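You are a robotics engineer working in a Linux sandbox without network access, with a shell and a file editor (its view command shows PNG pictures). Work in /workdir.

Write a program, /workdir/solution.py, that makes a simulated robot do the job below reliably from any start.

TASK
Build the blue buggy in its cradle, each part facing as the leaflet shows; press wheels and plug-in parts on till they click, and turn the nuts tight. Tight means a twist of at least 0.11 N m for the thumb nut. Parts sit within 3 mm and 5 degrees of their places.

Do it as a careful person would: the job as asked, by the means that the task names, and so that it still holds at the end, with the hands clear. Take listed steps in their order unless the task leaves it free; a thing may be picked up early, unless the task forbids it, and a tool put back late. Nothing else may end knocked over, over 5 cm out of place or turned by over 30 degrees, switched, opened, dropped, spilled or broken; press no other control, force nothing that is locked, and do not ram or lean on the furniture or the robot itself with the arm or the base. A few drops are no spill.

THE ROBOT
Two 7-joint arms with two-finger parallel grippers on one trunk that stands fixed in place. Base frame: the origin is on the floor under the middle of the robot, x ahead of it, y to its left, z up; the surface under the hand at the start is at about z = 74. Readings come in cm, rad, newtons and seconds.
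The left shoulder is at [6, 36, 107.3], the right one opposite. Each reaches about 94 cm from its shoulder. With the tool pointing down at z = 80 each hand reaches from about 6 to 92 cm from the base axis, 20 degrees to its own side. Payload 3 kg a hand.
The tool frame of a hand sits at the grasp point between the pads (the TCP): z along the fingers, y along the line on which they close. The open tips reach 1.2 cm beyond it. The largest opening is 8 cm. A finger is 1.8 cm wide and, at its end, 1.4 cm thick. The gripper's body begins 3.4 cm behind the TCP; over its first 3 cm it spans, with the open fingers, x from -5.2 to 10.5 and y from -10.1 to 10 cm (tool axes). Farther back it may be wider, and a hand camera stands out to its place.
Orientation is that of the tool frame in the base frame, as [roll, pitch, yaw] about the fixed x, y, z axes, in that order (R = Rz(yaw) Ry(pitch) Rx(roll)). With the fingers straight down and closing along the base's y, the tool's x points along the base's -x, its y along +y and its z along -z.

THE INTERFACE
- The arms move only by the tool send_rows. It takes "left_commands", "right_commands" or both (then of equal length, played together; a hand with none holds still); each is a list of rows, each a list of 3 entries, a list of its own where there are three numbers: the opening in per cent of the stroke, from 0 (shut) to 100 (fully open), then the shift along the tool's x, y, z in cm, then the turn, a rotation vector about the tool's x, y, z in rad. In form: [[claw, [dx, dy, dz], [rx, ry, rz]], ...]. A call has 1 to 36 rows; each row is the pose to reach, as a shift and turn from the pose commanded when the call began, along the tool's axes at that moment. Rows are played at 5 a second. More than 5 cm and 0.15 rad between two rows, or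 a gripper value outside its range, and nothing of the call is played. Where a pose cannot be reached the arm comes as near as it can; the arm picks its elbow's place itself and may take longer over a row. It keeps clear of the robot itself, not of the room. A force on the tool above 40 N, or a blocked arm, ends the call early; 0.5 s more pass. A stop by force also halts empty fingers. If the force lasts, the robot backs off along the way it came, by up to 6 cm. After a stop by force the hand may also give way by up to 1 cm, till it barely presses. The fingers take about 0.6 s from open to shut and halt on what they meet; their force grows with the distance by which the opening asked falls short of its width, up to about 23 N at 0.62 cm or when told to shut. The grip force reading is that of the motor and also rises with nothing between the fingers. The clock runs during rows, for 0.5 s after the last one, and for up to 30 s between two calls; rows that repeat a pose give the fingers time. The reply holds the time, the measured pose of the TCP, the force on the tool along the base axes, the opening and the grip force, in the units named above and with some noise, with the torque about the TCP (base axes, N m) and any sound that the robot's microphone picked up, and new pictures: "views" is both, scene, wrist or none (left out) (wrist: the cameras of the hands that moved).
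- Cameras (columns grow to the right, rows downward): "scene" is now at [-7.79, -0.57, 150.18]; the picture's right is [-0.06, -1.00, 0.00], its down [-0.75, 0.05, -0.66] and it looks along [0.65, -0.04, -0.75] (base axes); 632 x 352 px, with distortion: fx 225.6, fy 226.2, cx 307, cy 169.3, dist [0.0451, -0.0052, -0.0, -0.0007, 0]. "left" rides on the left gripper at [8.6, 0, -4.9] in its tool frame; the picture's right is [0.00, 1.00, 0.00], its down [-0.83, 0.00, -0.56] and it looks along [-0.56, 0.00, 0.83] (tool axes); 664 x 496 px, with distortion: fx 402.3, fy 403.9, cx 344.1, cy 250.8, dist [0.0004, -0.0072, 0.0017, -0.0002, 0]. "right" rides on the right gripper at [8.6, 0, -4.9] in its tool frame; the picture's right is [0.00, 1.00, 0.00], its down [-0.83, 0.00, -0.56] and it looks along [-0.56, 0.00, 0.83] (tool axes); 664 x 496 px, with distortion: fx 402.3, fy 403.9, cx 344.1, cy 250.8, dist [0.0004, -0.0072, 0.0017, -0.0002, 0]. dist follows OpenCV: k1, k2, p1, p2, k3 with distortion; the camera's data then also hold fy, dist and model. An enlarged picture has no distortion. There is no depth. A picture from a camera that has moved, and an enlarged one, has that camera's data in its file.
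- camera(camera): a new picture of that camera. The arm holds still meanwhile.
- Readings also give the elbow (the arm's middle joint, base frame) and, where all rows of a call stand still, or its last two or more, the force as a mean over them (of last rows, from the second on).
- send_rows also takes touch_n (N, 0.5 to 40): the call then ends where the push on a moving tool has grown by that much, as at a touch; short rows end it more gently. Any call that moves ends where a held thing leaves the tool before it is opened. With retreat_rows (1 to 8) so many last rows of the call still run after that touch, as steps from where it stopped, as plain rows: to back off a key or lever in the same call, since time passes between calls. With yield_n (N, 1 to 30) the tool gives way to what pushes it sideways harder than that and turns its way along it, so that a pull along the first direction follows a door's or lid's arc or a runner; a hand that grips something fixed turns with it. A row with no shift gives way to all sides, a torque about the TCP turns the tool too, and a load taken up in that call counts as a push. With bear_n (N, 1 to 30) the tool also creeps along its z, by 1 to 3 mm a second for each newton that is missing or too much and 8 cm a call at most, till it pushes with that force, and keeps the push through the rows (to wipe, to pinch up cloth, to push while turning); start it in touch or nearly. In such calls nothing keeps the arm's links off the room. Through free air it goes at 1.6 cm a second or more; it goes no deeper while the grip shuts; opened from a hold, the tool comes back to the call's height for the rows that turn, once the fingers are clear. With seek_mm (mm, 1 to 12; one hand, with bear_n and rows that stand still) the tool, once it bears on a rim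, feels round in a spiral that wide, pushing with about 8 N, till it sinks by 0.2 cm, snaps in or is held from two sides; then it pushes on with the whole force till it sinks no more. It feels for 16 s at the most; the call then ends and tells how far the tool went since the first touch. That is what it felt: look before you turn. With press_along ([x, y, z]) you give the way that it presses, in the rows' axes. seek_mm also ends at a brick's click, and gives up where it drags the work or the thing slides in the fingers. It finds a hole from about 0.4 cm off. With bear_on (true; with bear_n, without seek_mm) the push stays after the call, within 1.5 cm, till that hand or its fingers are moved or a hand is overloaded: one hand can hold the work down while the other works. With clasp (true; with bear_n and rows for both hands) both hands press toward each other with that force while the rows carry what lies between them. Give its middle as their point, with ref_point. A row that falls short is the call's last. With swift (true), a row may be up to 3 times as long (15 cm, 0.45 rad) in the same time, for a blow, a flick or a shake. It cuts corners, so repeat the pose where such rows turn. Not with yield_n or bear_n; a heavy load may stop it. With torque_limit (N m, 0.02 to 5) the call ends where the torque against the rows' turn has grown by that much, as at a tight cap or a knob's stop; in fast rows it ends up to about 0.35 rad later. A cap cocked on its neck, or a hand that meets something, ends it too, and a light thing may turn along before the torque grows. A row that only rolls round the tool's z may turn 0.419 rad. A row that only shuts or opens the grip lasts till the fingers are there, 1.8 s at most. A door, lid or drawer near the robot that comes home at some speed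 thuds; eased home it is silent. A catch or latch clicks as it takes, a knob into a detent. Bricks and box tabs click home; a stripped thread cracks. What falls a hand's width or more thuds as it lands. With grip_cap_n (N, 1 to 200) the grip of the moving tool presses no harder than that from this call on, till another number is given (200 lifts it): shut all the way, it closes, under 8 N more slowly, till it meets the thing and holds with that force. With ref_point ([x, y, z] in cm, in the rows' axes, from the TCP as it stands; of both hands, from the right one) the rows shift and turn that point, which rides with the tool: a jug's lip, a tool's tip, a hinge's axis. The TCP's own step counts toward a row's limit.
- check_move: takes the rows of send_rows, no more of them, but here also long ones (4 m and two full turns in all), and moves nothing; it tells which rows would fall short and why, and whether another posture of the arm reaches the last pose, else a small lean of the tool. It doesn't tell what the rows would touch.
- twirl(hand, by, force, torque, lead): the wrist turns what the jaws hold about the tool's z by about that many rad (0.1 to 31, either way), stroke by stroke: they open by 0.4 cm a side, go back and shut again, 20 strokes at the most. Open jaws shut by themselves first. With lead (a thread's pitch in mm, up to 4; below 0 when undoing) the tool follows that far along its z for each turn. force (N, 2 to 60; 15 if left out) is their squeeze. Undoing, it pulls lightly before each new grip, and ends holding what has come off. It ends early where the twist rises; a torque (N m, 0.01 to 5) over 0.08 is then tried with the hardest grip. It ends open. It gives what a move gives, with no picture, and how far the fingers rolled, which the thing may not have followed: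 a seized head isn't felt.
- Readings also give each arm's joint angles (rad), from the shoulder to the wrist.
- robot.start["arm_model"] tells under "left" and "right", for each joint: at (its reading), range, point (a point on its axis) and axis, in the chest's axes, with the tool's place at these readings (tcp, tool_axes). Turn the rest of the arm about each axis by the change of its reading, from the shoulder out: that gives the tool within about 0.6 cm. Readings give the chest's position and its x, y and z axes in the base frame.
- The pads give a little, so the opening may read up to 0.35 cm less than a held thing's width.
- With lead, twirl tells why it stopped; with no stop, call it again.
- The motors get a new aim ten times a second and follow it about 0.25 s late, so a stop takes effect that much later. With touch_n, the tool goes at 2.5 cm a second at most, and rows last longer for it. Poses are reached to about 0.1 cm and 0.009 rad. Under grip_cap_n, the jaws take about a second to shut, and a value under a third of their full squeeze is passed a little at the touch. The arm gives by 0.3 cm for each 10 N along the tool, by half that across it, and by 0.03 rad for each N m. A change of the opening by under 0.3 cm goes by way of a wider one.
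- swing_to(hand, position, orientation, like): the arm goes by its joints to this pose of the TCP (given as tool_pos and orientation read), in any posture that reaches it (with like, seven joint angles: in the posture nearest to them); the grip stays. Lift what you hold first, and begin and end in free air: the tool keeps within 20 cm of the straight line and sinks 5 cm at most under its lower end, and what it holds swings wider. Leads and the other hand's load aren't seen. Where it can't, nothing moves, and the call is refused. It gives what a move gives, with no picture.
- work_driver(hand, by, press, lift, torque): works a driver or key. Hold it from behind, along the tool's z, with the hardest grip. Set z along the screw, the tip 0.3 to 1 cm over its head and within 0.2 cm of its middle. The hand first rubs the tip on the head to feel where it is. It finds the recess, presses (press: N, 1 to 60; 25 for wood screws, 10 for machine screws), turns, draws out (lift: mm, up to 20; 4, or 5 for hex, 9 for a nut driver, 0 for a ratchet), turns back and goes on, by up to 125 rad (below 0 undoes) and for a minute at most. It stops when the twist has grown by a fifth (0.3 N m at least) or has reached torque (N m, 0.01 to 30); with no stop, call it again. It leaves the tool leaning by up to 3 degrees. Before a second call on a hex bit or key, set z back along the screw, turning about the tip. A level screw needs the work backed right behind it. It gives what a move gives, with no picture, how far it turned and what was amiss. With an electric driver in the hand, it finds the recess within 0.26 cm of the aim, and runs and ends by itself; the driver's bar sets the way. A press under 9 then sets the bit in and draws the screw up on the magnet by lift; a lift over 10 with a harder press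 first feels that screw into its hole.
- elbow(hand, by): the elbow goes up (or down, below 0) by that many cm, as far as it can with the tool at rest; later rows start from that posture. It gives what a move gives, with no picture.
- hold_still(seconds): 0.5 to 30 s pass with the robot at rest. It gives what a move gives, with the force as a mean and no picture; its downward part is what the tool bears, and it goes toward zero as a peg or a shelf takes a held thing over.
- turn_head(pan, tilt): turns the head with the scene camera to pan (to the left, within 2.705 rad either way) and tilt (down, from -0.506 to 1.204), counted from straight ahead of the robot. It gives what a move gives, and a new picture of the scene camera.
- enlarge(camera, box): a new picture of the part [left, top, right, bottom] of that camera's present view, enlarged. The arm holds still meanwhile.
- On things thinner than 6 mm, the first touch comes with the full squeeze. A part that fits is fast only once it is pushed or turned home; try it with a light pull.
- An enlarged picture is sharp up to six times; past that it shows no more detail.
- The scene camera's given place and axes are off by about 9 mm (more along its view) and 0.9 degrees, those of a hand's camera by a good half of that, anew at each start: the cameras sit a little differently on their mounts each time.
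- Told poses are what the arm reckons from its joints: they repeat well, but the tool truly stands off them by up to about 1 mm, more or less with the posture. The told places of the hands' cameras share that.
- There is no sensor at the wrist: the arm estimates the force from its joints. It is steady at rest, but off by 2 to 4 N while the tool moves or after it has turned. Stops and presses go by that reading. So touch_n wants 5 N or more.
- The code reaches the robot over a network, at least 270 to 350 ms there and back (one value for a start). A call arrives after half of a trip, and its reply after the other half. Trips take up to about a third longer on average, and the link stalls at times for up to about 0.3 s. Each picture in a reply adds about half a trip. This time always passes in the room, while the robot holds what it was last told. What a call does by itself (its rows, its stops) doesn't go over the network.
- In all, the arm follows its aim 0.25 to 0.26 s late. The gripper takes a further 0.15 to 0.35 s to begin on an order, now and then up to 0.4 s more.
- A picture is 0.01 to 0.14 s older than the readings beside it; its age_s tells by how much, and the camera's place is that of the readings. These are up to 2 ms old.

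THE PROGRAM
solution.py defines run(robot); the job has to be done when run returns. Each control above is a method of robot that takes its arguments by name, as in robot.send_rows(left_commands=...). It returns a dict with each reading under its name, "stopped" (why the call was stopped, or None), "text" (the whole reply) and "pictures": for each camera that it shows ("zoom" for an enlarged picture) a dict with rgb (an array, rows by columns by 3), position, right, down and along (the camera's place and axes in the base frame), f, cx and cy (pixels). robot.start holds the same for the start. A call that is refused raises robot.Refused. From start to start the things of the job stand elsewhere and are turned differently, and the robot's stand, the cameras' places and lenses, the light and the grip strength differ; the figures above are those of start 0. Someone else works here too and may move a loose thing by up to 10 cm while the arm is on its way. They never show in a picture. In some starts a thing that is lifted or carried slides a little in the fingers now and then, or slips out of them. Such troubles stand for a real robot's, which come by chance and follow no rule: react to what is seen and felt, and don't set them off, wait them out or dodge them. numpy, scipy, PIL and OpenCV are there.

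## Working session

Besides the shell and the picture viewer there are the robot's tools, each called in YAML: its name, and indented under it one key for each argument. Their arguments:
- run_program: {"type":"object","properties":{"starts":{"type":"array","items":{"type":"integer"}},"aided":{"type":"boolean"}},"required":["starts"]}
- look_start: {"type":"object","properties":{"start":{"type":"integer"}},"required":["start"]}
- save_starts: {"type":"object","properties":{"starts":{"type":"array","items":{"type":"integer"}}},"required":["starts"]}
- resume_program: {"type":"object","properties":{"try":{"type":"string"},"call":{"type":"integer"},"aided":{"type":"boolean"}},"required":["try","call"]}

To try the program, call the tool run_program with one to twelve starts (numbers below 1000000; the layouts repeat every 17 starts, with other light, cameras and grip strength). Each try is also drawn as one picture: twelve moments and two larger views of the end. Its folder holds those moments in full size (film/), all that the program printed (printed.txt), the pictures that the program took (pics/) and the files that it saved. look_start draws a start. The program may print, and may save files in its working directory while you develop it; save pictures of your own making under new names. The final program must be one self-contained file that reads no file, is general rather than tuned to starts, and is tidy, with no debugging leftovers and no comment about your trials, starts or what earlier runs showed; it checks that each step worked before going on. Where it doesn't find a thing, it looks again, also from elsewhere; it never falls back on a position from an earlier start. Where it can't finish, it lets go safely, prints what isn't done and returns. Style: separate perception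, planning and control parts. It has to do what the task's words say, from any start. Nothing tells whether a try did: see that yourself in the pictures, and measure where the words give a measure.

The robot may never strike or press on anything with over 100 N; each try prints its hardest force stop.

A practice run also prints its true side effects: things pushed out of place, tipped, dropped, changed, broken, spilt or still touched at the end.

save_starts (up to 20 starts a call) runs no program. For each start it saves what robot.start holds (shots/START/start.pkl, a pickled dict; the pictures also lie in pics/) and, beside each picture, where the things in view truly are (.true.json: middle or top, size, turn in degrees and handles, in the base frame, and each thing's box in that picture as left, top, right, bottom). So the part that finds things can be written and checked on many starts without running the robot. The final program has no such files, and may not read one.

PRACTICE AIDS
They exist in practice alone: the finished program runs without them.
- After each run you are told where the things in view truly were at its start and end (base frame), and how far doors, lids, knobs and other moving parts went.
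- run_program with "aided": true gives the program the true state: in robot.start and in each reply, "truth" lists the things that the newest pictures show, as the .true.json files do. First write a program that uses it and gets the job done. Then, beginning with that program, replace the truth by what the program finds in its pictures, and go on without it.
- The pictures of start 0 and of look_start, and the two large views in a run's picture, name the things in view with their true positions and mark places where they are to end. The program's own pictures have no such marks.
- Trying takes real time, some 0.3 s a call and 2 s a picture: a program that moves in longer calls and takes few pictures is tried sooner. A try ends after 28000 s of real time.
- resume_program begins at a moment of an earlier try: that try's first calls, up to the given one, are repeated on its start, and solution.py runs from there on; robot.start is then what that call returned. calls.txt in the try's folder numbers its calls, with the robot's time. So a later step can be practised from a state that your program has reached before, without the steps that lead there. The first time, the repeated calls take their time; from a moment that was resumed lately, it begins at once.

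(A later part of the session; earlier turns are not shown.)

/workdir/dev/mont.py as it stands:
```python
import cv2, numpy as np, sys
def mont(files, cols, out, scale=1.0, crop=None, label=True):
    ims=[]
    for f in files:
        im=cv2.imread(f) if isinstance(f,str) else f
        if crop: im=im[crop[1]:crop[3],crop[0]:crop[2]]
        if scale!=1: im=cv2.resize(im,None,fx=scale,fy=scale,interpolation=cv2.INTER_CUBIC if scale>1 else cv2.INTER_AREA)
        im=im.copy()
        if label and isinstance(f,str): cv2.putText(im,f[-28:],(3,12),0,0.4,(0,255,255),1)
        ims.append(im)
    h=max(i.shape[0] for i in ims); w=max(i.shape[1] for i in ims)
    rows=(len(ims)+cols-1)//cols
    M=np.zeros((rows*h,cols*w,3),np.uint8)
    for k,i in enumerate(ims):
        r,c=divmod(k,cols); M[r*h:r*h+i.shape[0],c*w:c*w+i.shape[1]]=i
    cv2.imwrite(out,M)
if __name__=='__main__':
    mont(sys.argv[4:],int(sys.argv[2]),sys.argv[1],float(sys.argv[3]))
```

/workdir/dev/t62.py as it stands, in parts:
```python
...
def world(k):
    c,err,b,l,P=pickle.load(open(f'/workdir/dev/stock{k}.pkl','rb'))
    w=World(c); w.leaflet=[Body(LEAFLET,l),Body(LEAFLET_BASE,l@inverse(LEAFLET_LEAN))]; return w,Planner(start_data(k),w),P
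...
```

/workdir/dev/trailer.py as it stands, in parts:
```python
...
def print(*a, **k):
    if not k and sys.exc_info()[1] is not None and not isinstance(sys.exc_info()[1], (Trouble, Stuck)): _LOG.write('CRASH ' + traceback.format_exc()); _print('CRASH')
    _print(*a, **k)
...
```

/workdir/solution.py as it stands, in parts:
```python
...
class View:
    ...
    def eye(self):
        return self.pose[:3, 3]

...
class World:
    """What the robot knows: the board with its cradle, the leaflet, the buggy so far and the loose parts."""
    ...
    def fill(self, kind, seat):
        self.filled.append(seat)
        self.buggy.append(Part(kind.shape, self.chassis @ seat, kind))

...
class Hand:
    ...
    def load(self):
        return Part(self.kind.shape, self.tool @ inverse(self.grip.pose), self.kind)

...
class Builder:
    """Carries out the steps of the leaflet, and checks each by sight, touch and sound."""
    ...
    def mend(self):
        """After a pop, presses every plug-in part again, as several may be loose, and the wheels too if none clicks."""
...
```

run_program:
  starts: [357,359,360,361,365,366,367,369,371,373]

```text
start 357: the program ran to its end; ended at 360 s after 167 calls; force stops 0; side effects: rv battery on the floor; picture: runs/049_start357/film.png
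truly, at the start (base frame, cm): drive motor middle [51.6, 14.4, 76.9], turned 5.0 degrees; drive motor middle [51.6, -12.4, 76.9], turned 175.0 degrees; buggy battery middle [45.0, 6.1, 77.4], turned 163.0 degrees; deck spacer middle [62.5, 34.9, 77.7], turned 143.0 degrees; deck spacer middle [68.9, -6.2, 77.7], turned 107.0 degrees; deck spacer middle [41.5, 28.0, 75.9], turned 170.0 degrees; deck spacer middle [44.4, 25.8, 77.7], turned -173.0 degrees; upper deck middle [65.0, -14.0, 77.4], turned -90.0 degrees; drive wheel middle [78.9, 33.1, 74.7], turned 90.0 degrees; drive wheel middle [60.5, -35.0, 75.3], turned -146.0 degrees; thumb nut middle [53.4, 19.8, 76.4], turned 65.0 degrees; thumb nut middle [59.0, 33.5, 76.4], turned 174.0 degrees; thumb nut middle [58.1, 24.1, 76.4], turned -110.0 degrees; thumb nut middle [45.7, 17.4, 76.4], turned -11.0 degrees; computer board middle [46.3, -4.5, 76.8], turned 160.0 degrees; driver board middle [45.8, -22.9, 76.9], turned 83.0 degrees
truly, at the end (base frame, cm): drive motor middle [57.2, 5.1, 79.5], turned 7.0 degrees; drive motor middle [57.3, -3.2, 79.5], turned 177.0 degrees; deck spacer middle [62.5, 34.9, 77.7], turned 143.0 degrees; deck spacer middle [68.9, -6.2, 77.7], turned 107.0 degrees; deck spacer middle [41.5, 28.0, 75.9], turned 170.0 degrees; deck spacer middle [44.4, 25.8, 77.7], turned -173.0 degrees; upper deck middle [65.0, -14.0, 77.4], turned -90.0 degrees; drive wheel middle [78.9, 33.1, 74.7], turned 90.0 degrees; drive wheel middle [60.5, -35.0, 75.3], turned -146.0 degrees; thumb nut middle [53.4, 19.8, 76.4], turned 65.0 degrees; thumb nut middle [59.0, 33.5, 76.4], turned 174.0 degrees; thumb nut middle [58.1, 24.1, 76.4], turned -110.0 degrees; thumb nut middle [45.7, 17.4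, 76.4], turned -11.0 degrees; computer board middle [46.4, -4.6, 76.8], turned 159.0 degrees; driver board middle [45.8, -22.9, 76.9], turned 83.0 degrees; range finder middle [71.8, -36.2, 75.4], turned 19.0 degrees
Setback: the battery slipped in the fingers.
Stopped: no battery is in sight.
Not fitted: 1 x battery, 4 x spacer, 1 x deck, 4 x nut, 2 x wheel, 1 x computer, 1 x driver, 1 x sensor, 2 x strip.

start 359: the program ran to its end; ended at 1556 s after 577 calls; force stops 0; side effects: none; picture: runs/049_start359/film.png
truly, at the start (base frame, cm): drive motor middle [36.6, 19.4, 76.9], turned 5.0 degrees; drive motor middle [36.6, -7.3, 76.9], turned 175.0 degrees; buggy battery middle [65.3, 35.1, 75.6], turned 116.0 degrees; deck spacer middle [52.4, 33.8, 77.7], turned -56.0 degrees; deck spacer middle [38.2, 23.3, 77.7], turned -70.0 degrees; deck spacer middle [53.1, 13.4, 77.7], turned 69.0 degrees; deck spacer middle [39.0, 26.5, 77.7], turned 101.0 degrees; upper deck middle [50.0, -9.0, 77.4], turned -90.0 degrees; drive wheel middle [30.7, 12.7, 76.5], turned 106.0 degrees; drive wheel middle [30.7, 0.8, 76.5], turned -144.0 degrees; thumb nut middle [32.5, 25.6, 76.4], turned -137.0 degrees; thumb nut middle [35.9, 42.5, 74.6], turned 141.0 degrees; thumb nut middle [56.0, 43.9, 74.6], turned -43.0 degrees; thumb nut middle [24.9, 30.3, 74.6], turned -66.0 degrees; computer board middle [50.4, -19.8, 76.8], turned 16.0 degrees; driver board middle [55.1, -29.7, 75.6], turned -174.0 degrees
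truly, at the end (base frame, cm): upper deck middle [43.1, 6.1, 82.2], turned -91.0 degrees; drive wheel middle [40.1, 0.5, 79.5], turned 179.0 degrees; drive wheel middle [40.3, 11.7, 79.5], turned 179.0 degrees; thumb nut middle [48.8, 2.4, 83.2], turned 156.0 degrees; thumb nut middle [37.2, 2.6, 83.2], turned -20.0 degrees; thumb nut middle [48.9, 9.6, 83.2], turned -128.0 degrees; thumb nut middle [37.3, 9.8, 83.2], turned 82.0 degrees; computer board middle [44.1, 6.1, 84.1], turned -91.0 degrees; driver board middle [43.7, 6.1, 85.7], turned -91.0 degrees; range finder middle [37.1, 6.2, 84.0], turned -91.0 degrees; light bar middle [43.1, 10.3, 83.4], turned 89.0 degrees; light bar middle [43.0, 1.9, 83.4], turned 89.0 degrees
Setback: the battery does not lie as it did.
Setback: the strip does not lie as it did.
Setback: the strip does not lie as it did.
Setback: the nut does not lie as it did.
Setback: the left hand fell 1.6 cm short (None).
The buggy is built.

start 360: the program ran to its end; ended at 1258 s after 466 calls; force stops 0; side effects: none; picture: runs/049_start360/film.png
truly, at the start (base frame, cm): drive motor middle [36.6, 9.4, 76.9], turned 5.0 degrees; drive motor middle [36.6, -17.3, 76.9], turned 175.0 degrees; buggy battery middle [56.0, 16.5, 77.4], turned -141.0 degrees; deck spacer middle [27.3, 17.9, 75.9], turned -33.0 degrees; deck spacer middle [62.3, 20.9, 75.9], turned -125.0 degrees; deck spacer middle [54.8, 32.0, 75.9], turned 144.0 degrees; deck spacer middle [58.4, -9.7, 77.7], turned -27.0 degrees; upper deck middle [38.3, -37.1, 77.4], turned -178.0 degrees; drive wheel middle [40.3, 31.1, 75.6], turned 70.0 degrees; drive wheel middle [48.7, -15.9, 76.5], turned -123.0 degrees; thumb nut middle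 [48.3, 16.5, 76.4], turned -29.0 degrees; thumb nut middle [32.5, 31.8, 74.6], turned 74.0 degrees; thumb nut middle [47.5, 20.8, 76.4], turned -164.0 degrees; thumb nut middle [65.7, 25.1, 74.6], turned -150.0 degrees; computer board middle [43.7, -23.7, 76.8], turned -82.0 degrees; driver board middle [62.5, -33.5, 75.1], turned -174.0 degrees
truly, at the end (base frame, cm): drive motor middle [42.2, -8.0, 79.5], turned 97.0 degrees; deck spacer middle [37.1, -7.3, 80.3], turned -169.0 degrees; deck spacer middle [48.7, -7.6, 80.3], turned -162.0 degrees; upper deck middle [43.0, -3.9, 82.2], turned -92.0 degrees; drive wheel middle [40.4, 1.8, 79.5], turned -2.0 degrees; drive wheel middle [40.1, -9.4, 79.5], turned -2.0 degrees; thumb nut middle [48.7, -7.7, 83.2], turned -70.0 degrees; thumb nut middle [37.1, -7.3, 83.2], turned -22.0 degrees; thumb nut middle [48.9, -0.5, 83.2], turned 140.0 degrees; thumb nut middle [37.3, -0.1, 83.2], turned 146.0 degrees; computer board middle [44.0, -3.9, 84.1], turned -92.0 degrees; driver board middle [43.6, -3.9, 85.7], turned -91.0 degrees; range finder middle [37.0, -3.7, 84.0], turned -92.0 degrees; light bar middle [43.1, 0.3, 83.4], turned 88.0 degrees; light bar middle [42.9, -8.1, 83.4], turned 88.0 degrees
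The buggy is built.

start 361: the program ran to its end; ended at 1148 s after 445 calls; force stops 0; side effects: none; picture: runs/049_start361/film.png
truly, at the start (base frame, cm): drive motor middle [36.6, 14.4, 76.9], turned 5.0 degrees; drive motor middle [36.6, -12.3, 76.9], turned 175.0 degrees; buggy battery middle [65.5, 32.6, 75.6], turned 99.0 degrees; deck spacer middle [44.2, 19.3, 77.7], turned 180.0 degrees; deck spacer middle [56.9, 9.1, 77.7], turned 113.0 degrees; deck spacer middle [51.9, 1.0, 77.7], turned 10.0 degrees; deck spacer middle [39.4, 38.1, 75.9], turned 117.0 degrees; upper deck middle [50.0, -14.0, 77.4], turned -90.0 degrees; drive wheel middle [52.0, 41.4, 74.7], turned -126.0 degrees; drive wheel middle [28.1, -27.7, 76.5], turned 160.0 degrees; thumb nut middle [28.7, 33.8, 76.4], turned -4.0 degrees; thumb nut middle [51.1, 32.7, 76.4], turned 48.0 degrees; thumb nut middle [28.3, 30.2, 76.4], turned -18.0 degrees; thumb nut middle [60.9, 39.5, 74.6], turned 161.0 degrees; computer board middle [48.4, -33.9, 76.5], turned 29.0 degrees; driver board middle [31.5, -5.9, 76.9], turned 70.0 degrees
truly, at the end (base frame, cm): drive motor middle [42.4, 5.2, 79.5], turned 80.0 degrees; deck spacer middle [48.7, -2.7, 80.3], turned 157.0 degrees; deck spacer middle [48.9, 4.6, 80.3], turned 69.0 degrees; deck spacer middle [37.2, 4.9, 80.3], turned 84.0 degrees; upper deck middle [43.0, 1.1, 82.2], turned -91.0 degrees; drive wheel middle [40.1, -4.5, 79.5], turned 178.0 degrees; drive wheel middle [40.4, 6.8, 79.5], turned 179.0 degrees; thumb nut middle [48.9, 4.6, 83.2], turned -127.0 degrees; thumb nut middle [37.1, -2.4, 83.2], turned -45.0 degrees; thumb nut middle [37.3, 4.8, 83.2], turned -56.0 degrees; thumb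 nut middle [48.7, -2.6, 83.2], turned 69.0 degrees; computer board middle [44.0, 1.1, 84.1], turned -91.0 degrees; driver board middle [43.6, 1.1, 85.7], turned -91.0 degrees; range finder middle [37.1, 1.2, 84.0], turned -91.0 degrees; light bar middle [43.1, 5.3, 83.4], turned 89.0 degrees; light bar middle [42.9, -3.1, 83.4], turned -91.0 degrees
Setback: the nut does not lie as it did.
The buggy is built.

start 365: the program ran to its end; ended at 1295 s after 489 calls; force stops 0; side effects: none; picture: runs/049_start365/film.png
truly, at the start (base frame, cm): drive motor middle [41.6, 9.4, 76.9], turned 5.0 degrees; drive motor middle [41.6, -17.3, 76.9], turned 175.0 degrees; buggy battery middle [37.2, -12.3, 77.4], turned 93.0 degrees; deck spacer middle [32.2, 29.0, 75.9], turned -49.0 degrees; deck spacer middle [50.0, 27.9, 77.7], turned 26.0 degrees; deck spacer middle [69.1, 24.1, 75.9], turned 127.0 degrees; deck spacer middle [57.3, 12.2, 77.7], turned 107.0 degrees; upper deck middle [55.0, -19.0, 77.4], turned -90.0 degrees; drive wheel middle [39.2, 32.1, 75.3], turned 122.0 degrees; drive wheel middle [35.2, -1.7, 76.5], turned 147.0 degrees; thumb nut middle [52.5, 33.3, 74.6], turned -31.0 degrees; thumb nut middle [62.2, -1.2, 76.4], turned -174.0 degrees; thumb nut middle [31.6, 6.7, 74.9], turned 90.0 degrees; thumb nut middle [31.5, 14.8, 74.9], turned -96.0 degrees; computer board middle [40.9, -24.5, 76.8], turned 125.0 degrees; driver board middle [41.7, -42.5, 75.1], turned 45.0 degrees
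truly, at the end (base frame, cm): drive motor middle [47.2, -8.0, 79.5], turned 96.0 degrees; deck spacer middle [42.1, -7.3, 80.3], turned 171.0 degrees; deck spacer middle [53.7, -7.6, 80.3], turned 87.0 degrees; upper deck middle [48.0, -3.9, 82.2], turned -92.0 degrees; drive wheel middle [45.4, 1.8, 79.5], turned 178.0 degrees; drive wheel middle [45.1, -9.4, 79.5], turned -2.0 degrees; thumb nut middle [53.7, -7.6, 83.2], turned -65.0 degrees; thumb nut middle [42.3, -0.1, 83.2], turned 27.0 degrees; thumb nut middle [42.1, -7.3, 83.2], turned 115.0 degrees; thumb nut middle [53.9, -0.4, 83.2], turned -81.0 degrees; computer board middle [49.0, -3.9, 84.1], turned -91.0 degrees; driver board middle [48.6, -3.9, 85.7], turned -91.0 degrees; range finder middle [42.1, -3.7, 84.0], turned -93.0 degrees; light bar middle [47.9, -8.1, 83.4], turned 88.0 degrees; light bar middle [48.1, 0.3, 83.4], turned -92.0 degrees
The buggy is built.

start 366: the program ran to its end; ended at 1368 s after 520 calls; force stops 0; side effects: none; picture: runs/049_start366/film.png
truly, at the start (base frame, cm): drive motor middle [51.6, 24.3, 76.9], turned 5.0 degrees; drive motor middle [51.6, -2.4, 76.9], turned 175.0 degrees; buggy battery middle [59.8, 37.1, 77.4], turned -50.0 degrees; deck spacer middle [48.8, 15.6, 77.7], turned 148.0 degrees; deck spacer middle [62.3, 47.0, 74.6], turned 180.0 degrees; deck spacer middle [49.5, 28.0, 77.7], turned 111.0 degrees; deck spacer middle [64.8, 29.0, 77.7], turned -42.0 degrees; upper deck middle [64.8, -9.3, 77.4], turned -26.0 degrees; drive wheel middle [57.0, 48.4, 74.7], turned -83.0 degrees; drive wheel middle [45.4, -13.2, 76.5], turned -148.0 degrees; thumb nut middle [80.2, 35.9, 74.6], turned 131.0 degrees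; thumb nut middle [49.2, 33.2, 76.4], turned -145.0 degrees; thumb nut middle [65.9, 44.4, 76.4], turned -109.0 degrees; thumb nut middle [69.0, 8.5, 76.4], turned 34.0 degrees; computer board middle [58.0, -28.0, 75.0], turned 152.0 degrees; driver board middle [44.2, 2.0, 76.9], turned -27.0 degrees
truly, at the end (base frame, cm): drive motor middle [57.4, 15.2, 79.5], turned 80.0 degrees; drive motor middle [57.2, 6.9, 79.5], turned 98.0 degrees; deck spacer middle [52.3, 14.7, 80.3], turned -36.0 degrees; deck spacer middle [52.1, 7.5, 80.3], turned 157.0 degrees; deck spacer middle [63.7, 7.3, 80.3], turned 97.0 degrees; deck spacer middle [63.9, 14.5, 80.3], turned -26.0 degrees; upper deck middle [58.0, 11.0, 82.2], turned -91.0 degrees; drive wheel middle [55.4, 16.7, 79.5], turned 179.0 degrees; drive wheel middle [55.1, 5.5, 79.5], turned 179.0 degrees; thumb nut middle [52.3, 14.8, 83.2], turned -76.0 degrees; thumb nut middle [63.9, 14.5, 83.2], turned 164.0 degrees; thumb nut middle [63.7, 7.3, 83.2], turned 178.0 degrees; thumb nut middle [52.1, 7.6, 83.2], turned 73.0 degrees; computer board middle [59.0, 11.0, 84.1], turned -91.0 degrees; driver board middle [58.6, 11.0, 85.7], turned -91.0 degrees; range finder middle [52.1, 11.1, 84.0], turned -91.0 degrees
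The buggy is built.

start 367: the program ran to its end; ended at 1334 s after 502 calls; force stops 0; side effects: none; picture: runs/049_start367/film.png
truly, at the start (base frame, cm): drive motor middle [46.6, 24.4, 76.9], turned 5.0 degrees; drive motor middle [46.6, -2.4, 76.9], turned 175.0 degrees; buggy battery middle [58.1, 49.4, 75.2], turned 114.0 degrees; deck spacer middle [36.4, 19.4, 75.9], turned -169.0 degrees; deck spacer middle [36.1, 30.9, 74.6], turned 95.0 degrees; deck spacer middle [46.1, 37.4, 77.7], turned -14.0 degrees; deck spacer middle [56.4, 32.1, 77.7], turned -161.0 degrees; upper deck middle [64.8, -10.7, 77.4], turned 177.0 degrees; drive wheel middle [61.3, 25.1, 76.5], turned 94.0 degrees; drive wheel middle [36.8, 4.3, 75.5], turned 162.0 degrees; thumb nut middle [65.6, 15.6, 76.4], turned 48.0 degrees; thumb nut middle [48.6, 42.2, 76.4], turned 113.0 degrees; thumb nut middle [64.4, 48.6, 74.6], turned -111.0 degrees; thumb nut middle [39.7, 38.9, 76.4], turned -152.0 degrees; computer board middle [66.3, 6.2, 76.8], turned 103.0 degrees; driver board middle [59.4, -26.3, 75.1], turned -49.0 degrees
truly, at the end (base frame, cm): drive motor middle [52.3, 6.9, 79.5], turned 98.0 degrees; deck spacer middle [58.8, 7.3, 80.3], turned -167.0 degrees; deck spacer middle [47.2, 7.5, 80.3], turned -22.0 degrees; upper deck middle [53.1, 11.0, 82.2], turned -91.0 degrees; drive wheel middle [50.3, 16.7, 79.5], turned -1.0 degrees; drive wheel middle [50.2, 5.5, 79.5], turned 179.0 degrees; thumb nut middle [58.9, 14.6, 83.2], turned 105.0 degrees; thumb nut middle [47.2, 7.5, 83.2], turned 32.0 degrees; thumb nut middle [58.8, 7.4, 83.2], turned 167.0 degrees; thumb nut middle [47.3, 14.7, 83.2], turned 116.0 degrees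; computer board middle [54.1, 11.0, 84.1], turned -91.0 degrees; driver board middle [53.7, 11.0, 85.7], turned -91.0 degrees; range finder middle [47.2, 11.1, 84.0], turned -91.0 degrees; light bar middle [53.1, 15.2, 83.4], turned 90.0 degrees; light bar middle [53.0, 6.8, 83.4], turned 89.0 degrees
Setback: the nut does not lie as it did.
The buggy is built.

start 369: the program ran to its end; ended at 1251 s after 460 calls; force stops 0; side effects: none; picture: runs/049_start369/film.png
truly, at the start (base frame, cm): drive motor middle [46.6, 9.4, 76.9], turned 5.0 degrees; drive motor middle [46.6, -17.4, 76.9], turned 175.0 degrees; buggy battery middle [70.4, 35.0, 75.6], turned -165.0 degrees; deck spacer middle [38.6, 23.3, 77.7], turned -162.0 degrees; deck spacer middle [36.0, 8.1, 75.9], turned 147.0 degrees; deck spacer middle [38.6, 13.8, 77.7], turned -76.0 degrees; deck spacer middle [64.6, -9.2, 77.7], turned 18.0 degrees; upper deck middle [60.0, -19.0, 77.4], turned -90.0 degrees; drive wheel middle [46.4, 34.3, 74.7], turned -40.0 degrees; drive wheel middle [65.6, -39.9, 75.4], turned -108.0 degrees; thumb nut middle [51.7, 27.7, 76.4], turned -65.0 degrees; thumb nut middle [59.2, 33.7, 74.6], turned -64.0 degrees; thumb nut middle [40.5, -1.6, 76.4], turned -15.0 degrees; thumb nut middle [66.0, -5.8, 76.4], turned 100.0 degrees; computer board middle [40.7, -39.4, 76.3], turned -42.0 degrees; driver board middle [60.1, -28.7, 76.9], turned -70.0 degrees
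truly, at the end (base frame, cm): drive motor middle [52.4, 0.3, 79.5], turned 81.0 degrees; drive motor middle [52.3, -8.0, 79.5], turned 97.0 degrees; deck spacer middle [47.2, -7.4, 80.3], turned -118.0 degrees; deck spacer middle [58.8, -7.5, 80.3], turned 141.0 degrees; deck spacer middle [47.3, -0.1, 80.3], turned -76.0 degrees; deck spacer middle [58.8, -0.3, 80.3], turned -61.0 degrees; upper deck middle [53.1, -3.8, 82.2], turned -91.0 degrees; drive wheel middle [50.1, -9.4, 79.5], turned -1.0 degrees; drive wheel middle [50.3, 1.8, 79.5], turned -1.0 degrees; thumb nut middle [47.2, -7.4, 83.2], turned -137.0 degrees; thumb nut middle [58.9, -0.3, 83.2], turned -101.0 degrees; thumb nut middle [47.3, -0.2, 83.2], turned 21.0 degrees; thumb nut middle [58.8, -7.5, 83.2], turned -82.0 degrees; computer board middle [54.1, -3.8, 84.1], turned -91.0 degrees; driver board middle [53.7, -3.8, 85.7], turned -91.0 degrees; range finder middle [47.1, -3.7, 84.0], turned -91.0 degrees
Setback: the motor does not lie as it did.
The buggy is built.

start 371: the program ran to its end; ended at 1266 s after 474 calls; force stops 0; side effects: none; picture: runs/049_start371/film.png
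truly, at the start (base frame, cm): drive motor middle [36.6, 19.4, 76.9], turned 5.0 degrees; drive motor middle [36.6, -7.4, 76.9], turned 175.0 degrees; buggy battery middle [29.8, 5.9, 77.4], turned 1.0 degrees; deck spacer middle [44.8, 14.3, 77.7], turned -97.0 degrees; deck spacer middle [52.7, -2.2, 77.7], turned -81.0 degrees; deck spacer middle [50.4, 28.6, 77.7], turned 21.0 degrees; deck spacer middle [27.3, 33.5, 75.9], turned 92.0 degrees; upper deck middle [50.0, -9.0, 77.4], turned -90.0 degrees; drive wheel middle [49.7, 43.4, 74.7], turned 159.0 degrees; drive wheel middle [26.9, -22.3, 75.6], turned 116.0 degrees; thumb nut middle [54.4, 11.2, 76.4], turned 128.0 degrees; thumb nut middle [33.1, 14.4, 76.4], turned 126.0 degrees; thumb nut middle [34.1, 29.7, 76.4], turned 28.0 degrees; thumb nut middle [35.4, 39.9, 76.4], turned 48.0 degrees; computer board middle [58.6, -23.7, 76.8], turned -135.0 degrees; driver board middle [42.1, -30.6, 75.3], turned 167.0 degrees
truly, at the end (base frame, cm): drive motor middle [42.4, 10.2, 79.5], turned 80.0 degrees; deck spacer middle [48.9, 9.5, 80.3], turned -140.0 degrees; deck spacer middle [37.3, 9.8, 80.3], turned 46.0 degrees; upper deck middle [43.0, 6.1, 82.2], turned -91.0 degrees; drive wheel middle [40.0, 0.6, 79.5], turned 179.0 degrees; drive wheel middle [40.4, 11.7, 79.5], turned -2.0 degrees; thumb nut middle [37.3, 9.8, 83.2], turned -138.0 degrees; thumb nut middle [48.7, 2.4, 83.2], turned 133.0 degrees; thumb nut middle [37.1, 2.6, 83.2], turned -9.0 degrees; thumb nut middle [48.9, 9.6, 83.2], turned -39.0 degrees; computer board middle [44.0, 6.0, 84.1], turned -91.0 degrees; driver board middle [43.6, 6.1, 85.7], turned -91.0 degrees; range finder middle [37.0, 6.2, 84.0], turned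 -91.0 degrees; light bar middle [42.9, 1.9, 83.4], turned 88.0 degrees; light bar middle [43.1, 10.3, 83.4], turned -91.0 degrees
The buggy is built.

start 373: the program ran to its end; ended at 1362 s after 526 calls; force stops 0; side effects: none; picture: runs/049_start373/film.png
truly, at the start (base frame, cm): drive motor middle [41.6, 19.4, 76.9], turned 5.0 degrees; drive motor middle [41.6, -7.3, 76.9], turned 175.0 degrees; buggy battery middle [34.2, 5.5, 77.4], turned -49.0 degrees; deck spacer middle [34.1, 28.9, 77.7], turned 140.0 degrees; deck spacer middle [45.7, 33.9, 77.7], turned -90.0 degrees; deck spacer middle [31.2, 36.8, 74.6], turned -134.0 degrees; deck spacer middle [32.0, 20.4, 75.9], turned -10.0 degrees; upper deck middle [55.0, -9.0, 77.4], turned -90.0 degrees; drive wheel middle [36.8, 44.1, 74.7], turned 40.0 degrees; drive wheel middle [31.5, -16.2, 75.5], turned -66.0 degrees; thumb nut middle [69.1, 36.5, 74.6], turned -19.0 degrees; thumb nut middle [55.7, 15.5, 76.4], turned 52.0 degrees; thumb nut middle [69.5, 41.3, 74.6], turned 126.0 degrees; thumb nut middle [61.9, 43.6, 74.6], turned -41.0 degrees; computer board middle [51.5, -29.3, 75.9], turned -83.0 degrees; driver board middle [59.1, 9.0, 76.9], turned -177.0 degrees
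truly, at the end (base frame, cm): drive motor middle [47.4, 10.2, 79.5], turned 81.0 degrees; deck spacer middle [42.1, 2.6, 80.3], turned 16.0 degrees; deck spacer middle [53.8, 9.6, 80.3], turned -75.0 degrees; deck spacer middle [42.2, 9.8, 80.3], turned -67.0 degrees; deck spacer middle [53.7, 2.4, 80.3], turned -16.0 degrees; upper deck middle [48.0, 6.1, 82.2], turned -91.0 degrees; drive wheel middle [45.3, 11.7, 79.5], turned 179.0 degrees; drive wheel middle [45.1, 0.6, 79.5], turned -1.0 degrees; thumb nut middle [53.7, 2.4, 83.2], turned -93.0 degrees; thumb nut middle [42.2, 9.8, 83.2], turned 113.0 degrees; thumb nut middle [42.1, 2.6, 83.2], turned 30.0 degrees; thumb nut middle [53.8, 9.6, 83.2], turned -164.0 degrees; computer board middle [49.0, 6.1, 84.1], turned -91.0 degrees; driver board middle [48.6, 6.1, 85.7], turned -91.0 degrees; range finder middle [42.1, 6.2, 84.0], turned -91.0 degrees; light bar middle [47.9, 1.9, 83.4], turned 89.0 degrees
Setback: the fingers closed to 0.0 cm on the motor.
Setback: the strip does not lie as it did.
The buggy is built.
```

```bash
cd /workdir; cmp solution.py runs/049_start359/solution.py && echo same; grep -nE "open\(|truth|pickle|import os|sleep" solution.py; rm -f dev/v.png dev/v2.png; python - <<'E'
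import sys,glob,json; sys.path.insert(0,'dev')
from mont import mont
import cv2,numpy as np
def g(o): im=cv2.imread(o); cv2.imwrite(o,(255*(im/255.)**0.7).astype(np.uint8))
mont([sorted(glob.glob(d+'/pics/*.png'))[-1] for d in sorted(glob.glob('runs/049_*'))[1:]],3,'dev/v.png',0.9); g('dev/v.png')
P=sorted(glob.glob('runs/049_start357/pics/*.png'))[23:35]
mont(P,4,'dev/v2.png',0.7); g('dev/v2.png')
for p in P: print(p[-14:],json.load(open(p[:-3]+'json'))['position'])
E
sed -n '62,90p' runs/049_start357/calls.txt | tr '\n' ';'
```

```text
same
s/071_left.png [46.37, 4.61, 88.29]
s/076_left.png [46.39, 4.49, 91.08]
s/080_left.png [46.36, 11.2, 90.67]
s/090_left.png [28.54, 5.97, 103.25]
s/093_left.png [44.88, 22.42, 103.22]
s/095_left.png [34.41, -6.63, 103.22]
s/098_left.png [41.77, 21.51, 113.61]
s/100_left.png [57.95, 18.84, 111.45]
s/102_left.png [49.38, -8.92, 103.45]
s/105_left.png [44.33, -1.33, 112.14]
s/107_left.png [43.19, 26.41, 97.52]
s/109_left.png [66.15, 14.93, 106.57]
62 146.6 s swing_to;63 147.8 s send_rows;64 148.2 s camera;65 152.1 s send_rows;66 153.6 s send_rows;67 155.6 s send_rows;68 156.8 s swing_to;69 158.5 s send_rows;70 162.0 s swing_to;71 164.0 s send_rows;72 164.4 s camera;73 168.0 s swing_to;74 168.3 s camera;75 173.1 s swing_to;76 173.5 s camera;77 179.9 s swing_to;78 180.4 s camera;79 182.8 s swing_to;80 183.3 s camera;81 186.2 s swing_to;82 186.5 s camera;83 189.5 s swing_to;84 189.8 s camera;85 193.6 s swing_to;86 194.0 s camera;87 196.7 s swing_to;88 197.0 s camera;89 199.3 s swing_to;90 199.7 s camera;
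```

View /workdir/dev/v.png

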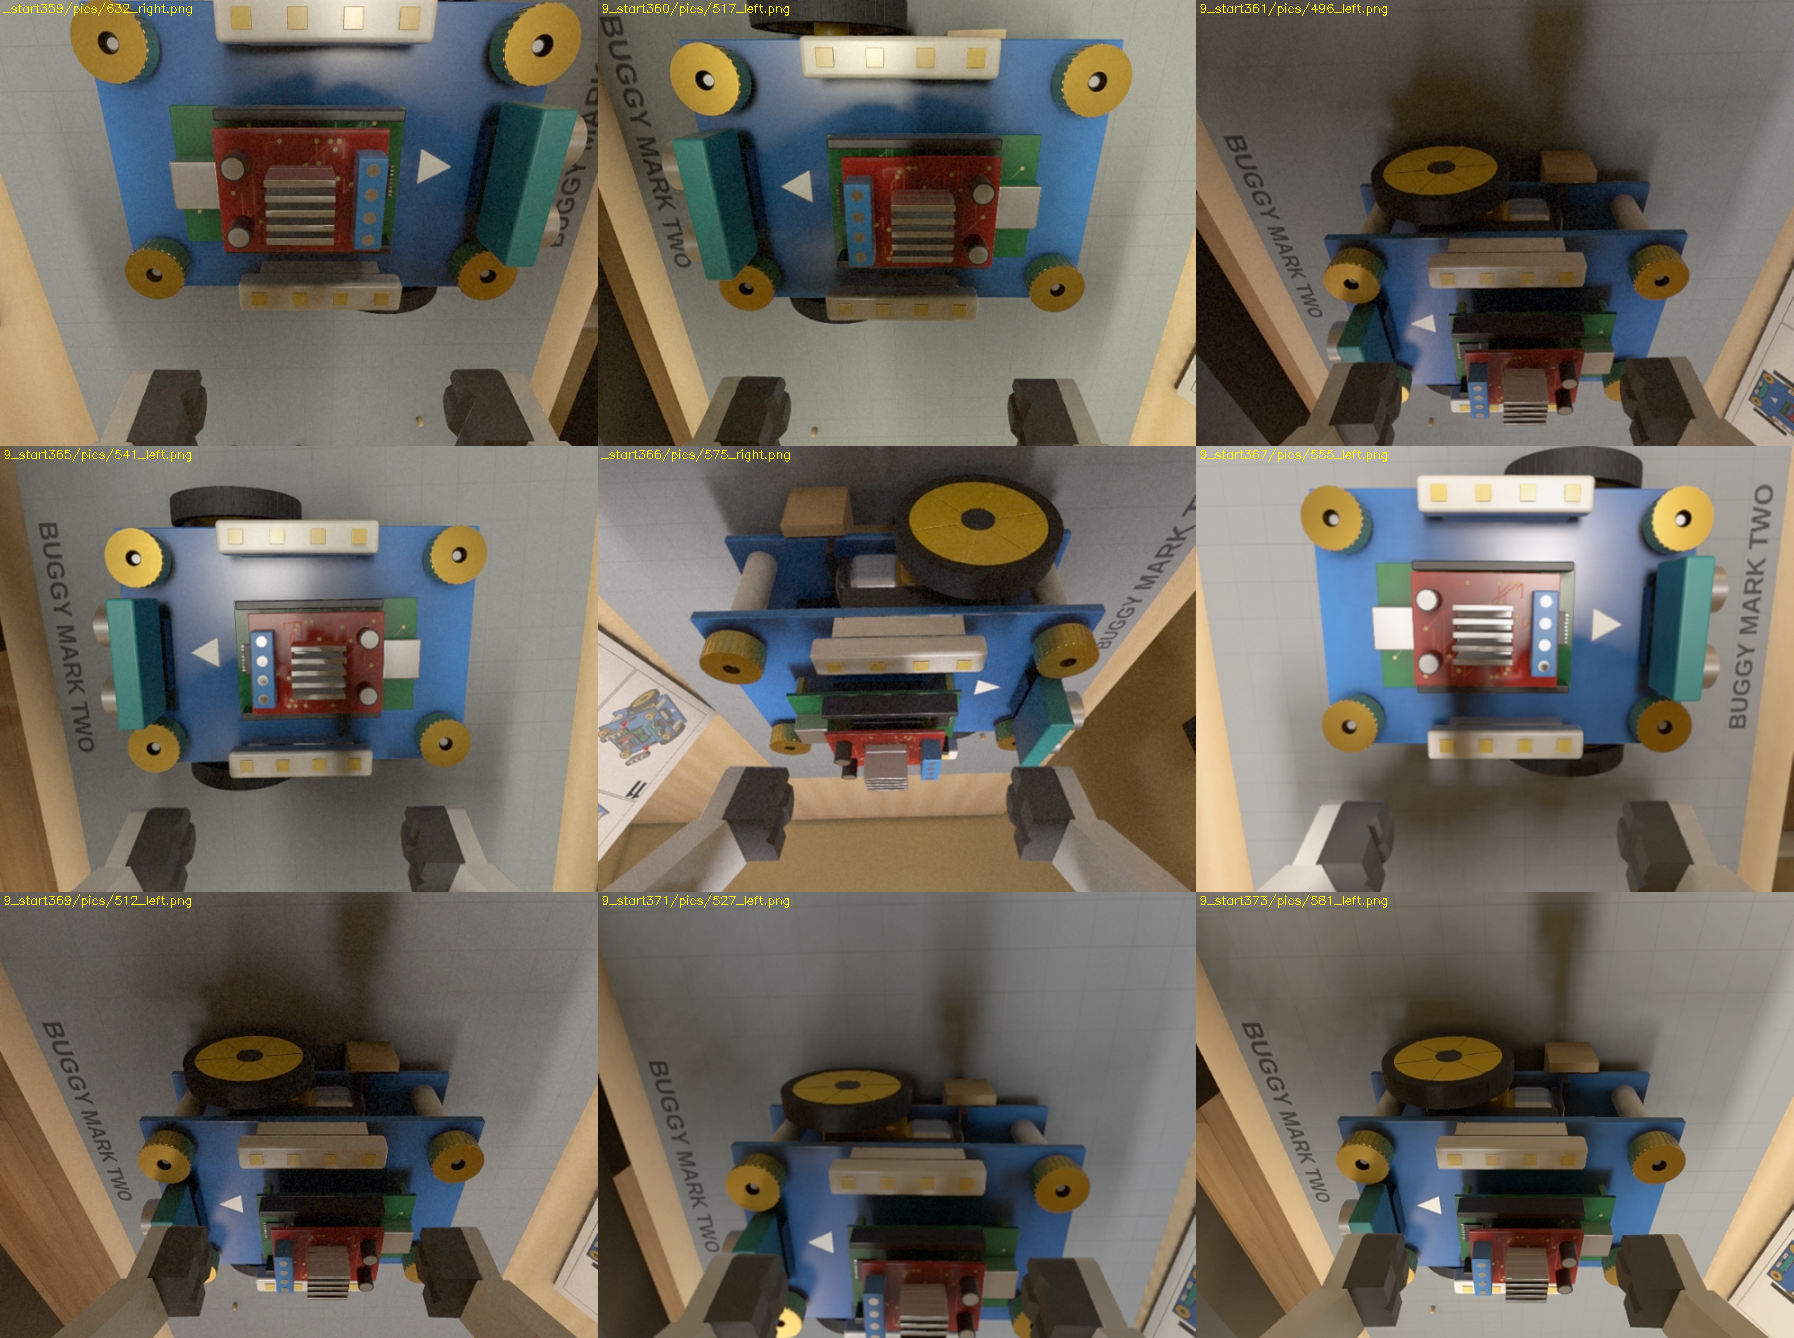

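View /workdir/dev/v2.png

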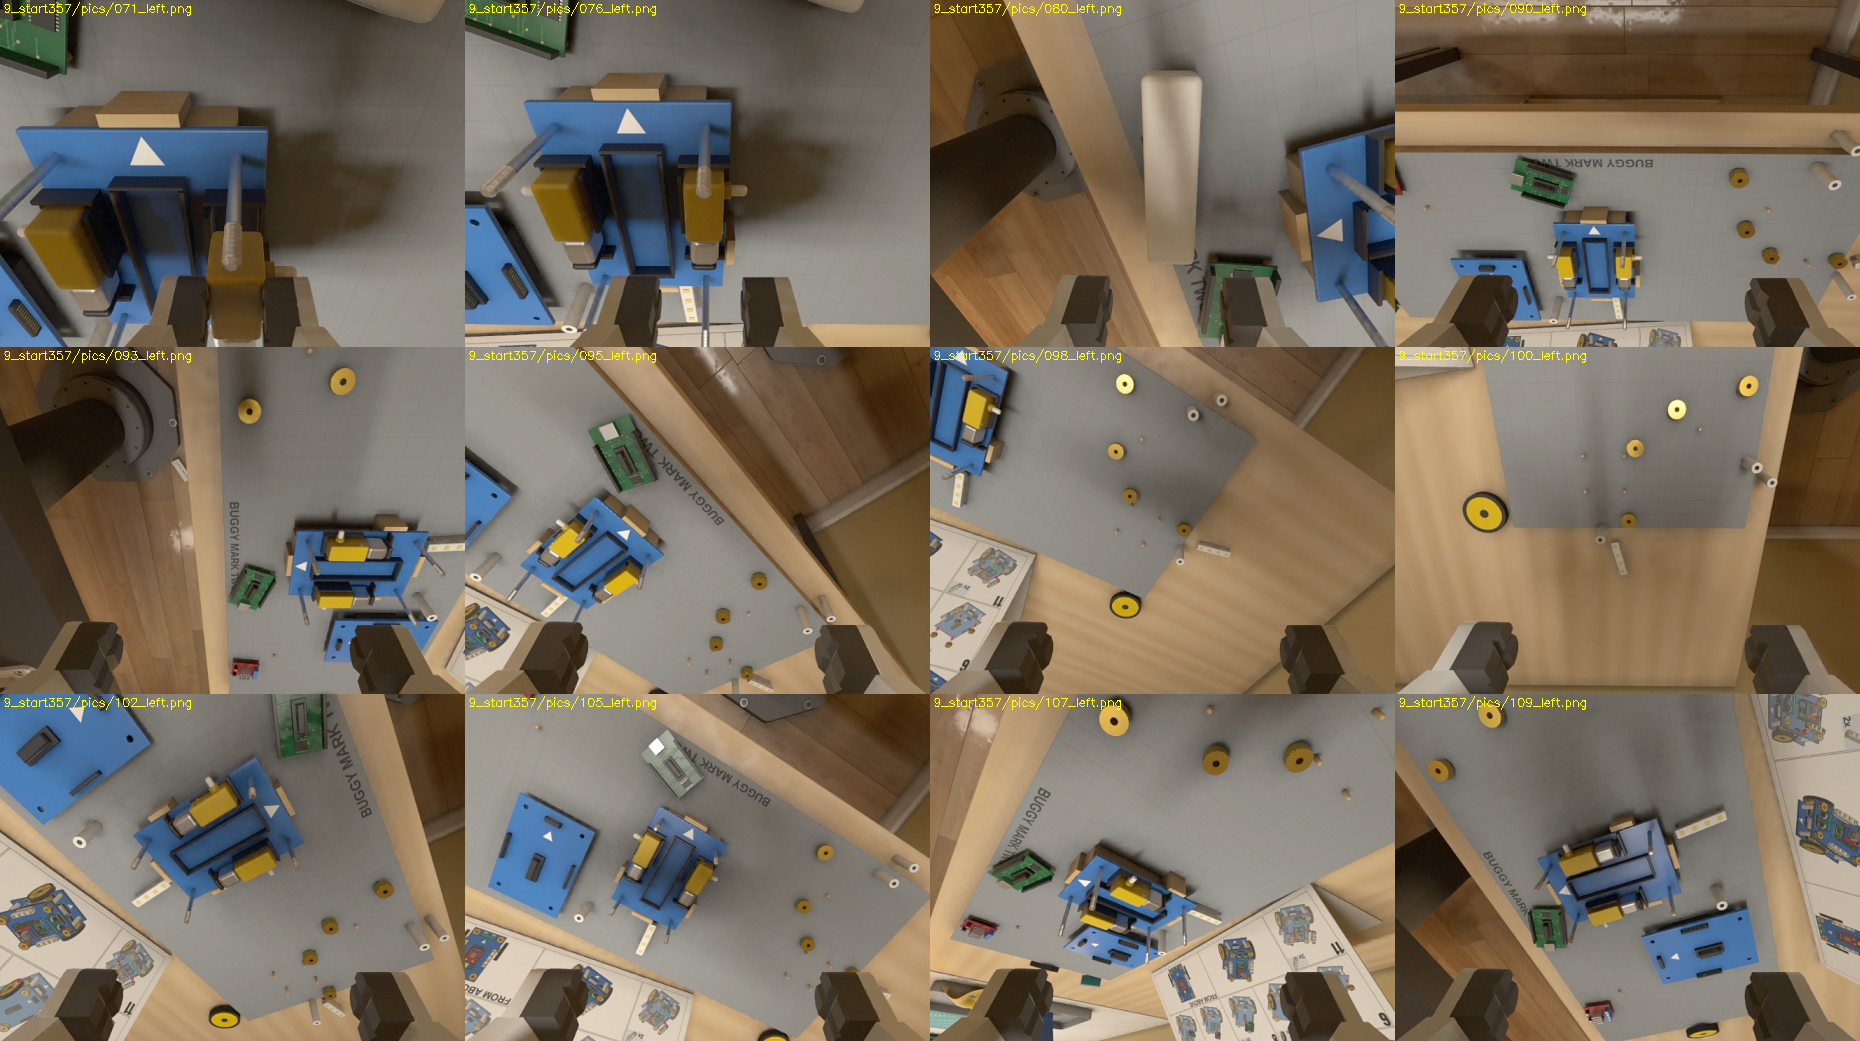

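```bash
cd /workdir && python - <<'E'
import solution as S, numpy as np
for loose,knock in (({'computer','sensor'},None),({'driver'},'computer'),({'wheel'},None),(set(),None)):
    b=S.Builder.__new__(S.Builder); b.world=S.World(np.eye(4)); b.sounds={'pop'}; b.doubts=[]; order=[]; was=set(loose)
    for k in S.KINDS:
        for s in k.seats: b.world.fill(k,s)
    def press(p):
        order.append(p.kind.name[:4])
        if p.kind.name in loose:
            loose.discard(p.kind.name); b.sounds.add('snap')
            if p.kind.name=='driver' and knock: loose.add(knock); b.sounds.add('pop')
    b.press_again=press; b.mend(); print(was,'->',order,'still loose',loose,b.doubts)
E
cmp solution.py runs/049_start357/solution.py && echo "solution.py is the file that was run"
```

```text
Setback: something popped loose.
{'computer', 'sensor'} -> ['comp', 'driv', 'sens', 'stri', 'stri'] still loose set() []
Setback: something popped loose.
{'driver'} -> ['comp', 'driv', 'sens', 'stri', 'stri', 'comp', 'driv', 'sens', 'stri', 'stri'] still loose set() []
Setback: something popped loose.
{'wheel'} -> ['comp', 'driv', 'sens', 'stri', 'stri', 'whee'] still loose set() []
Setback: something popped loose.
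set() -> ['comp', 'driv', 'sens', 'stri', 'stri', 'whee', 'whee', 'comp', 'driv', 'sens', 'stri', 'stri', 'whee', 'whee'] still loose set() ['What popped loose was not heard to click again.']
solution.py is the file that was run
```

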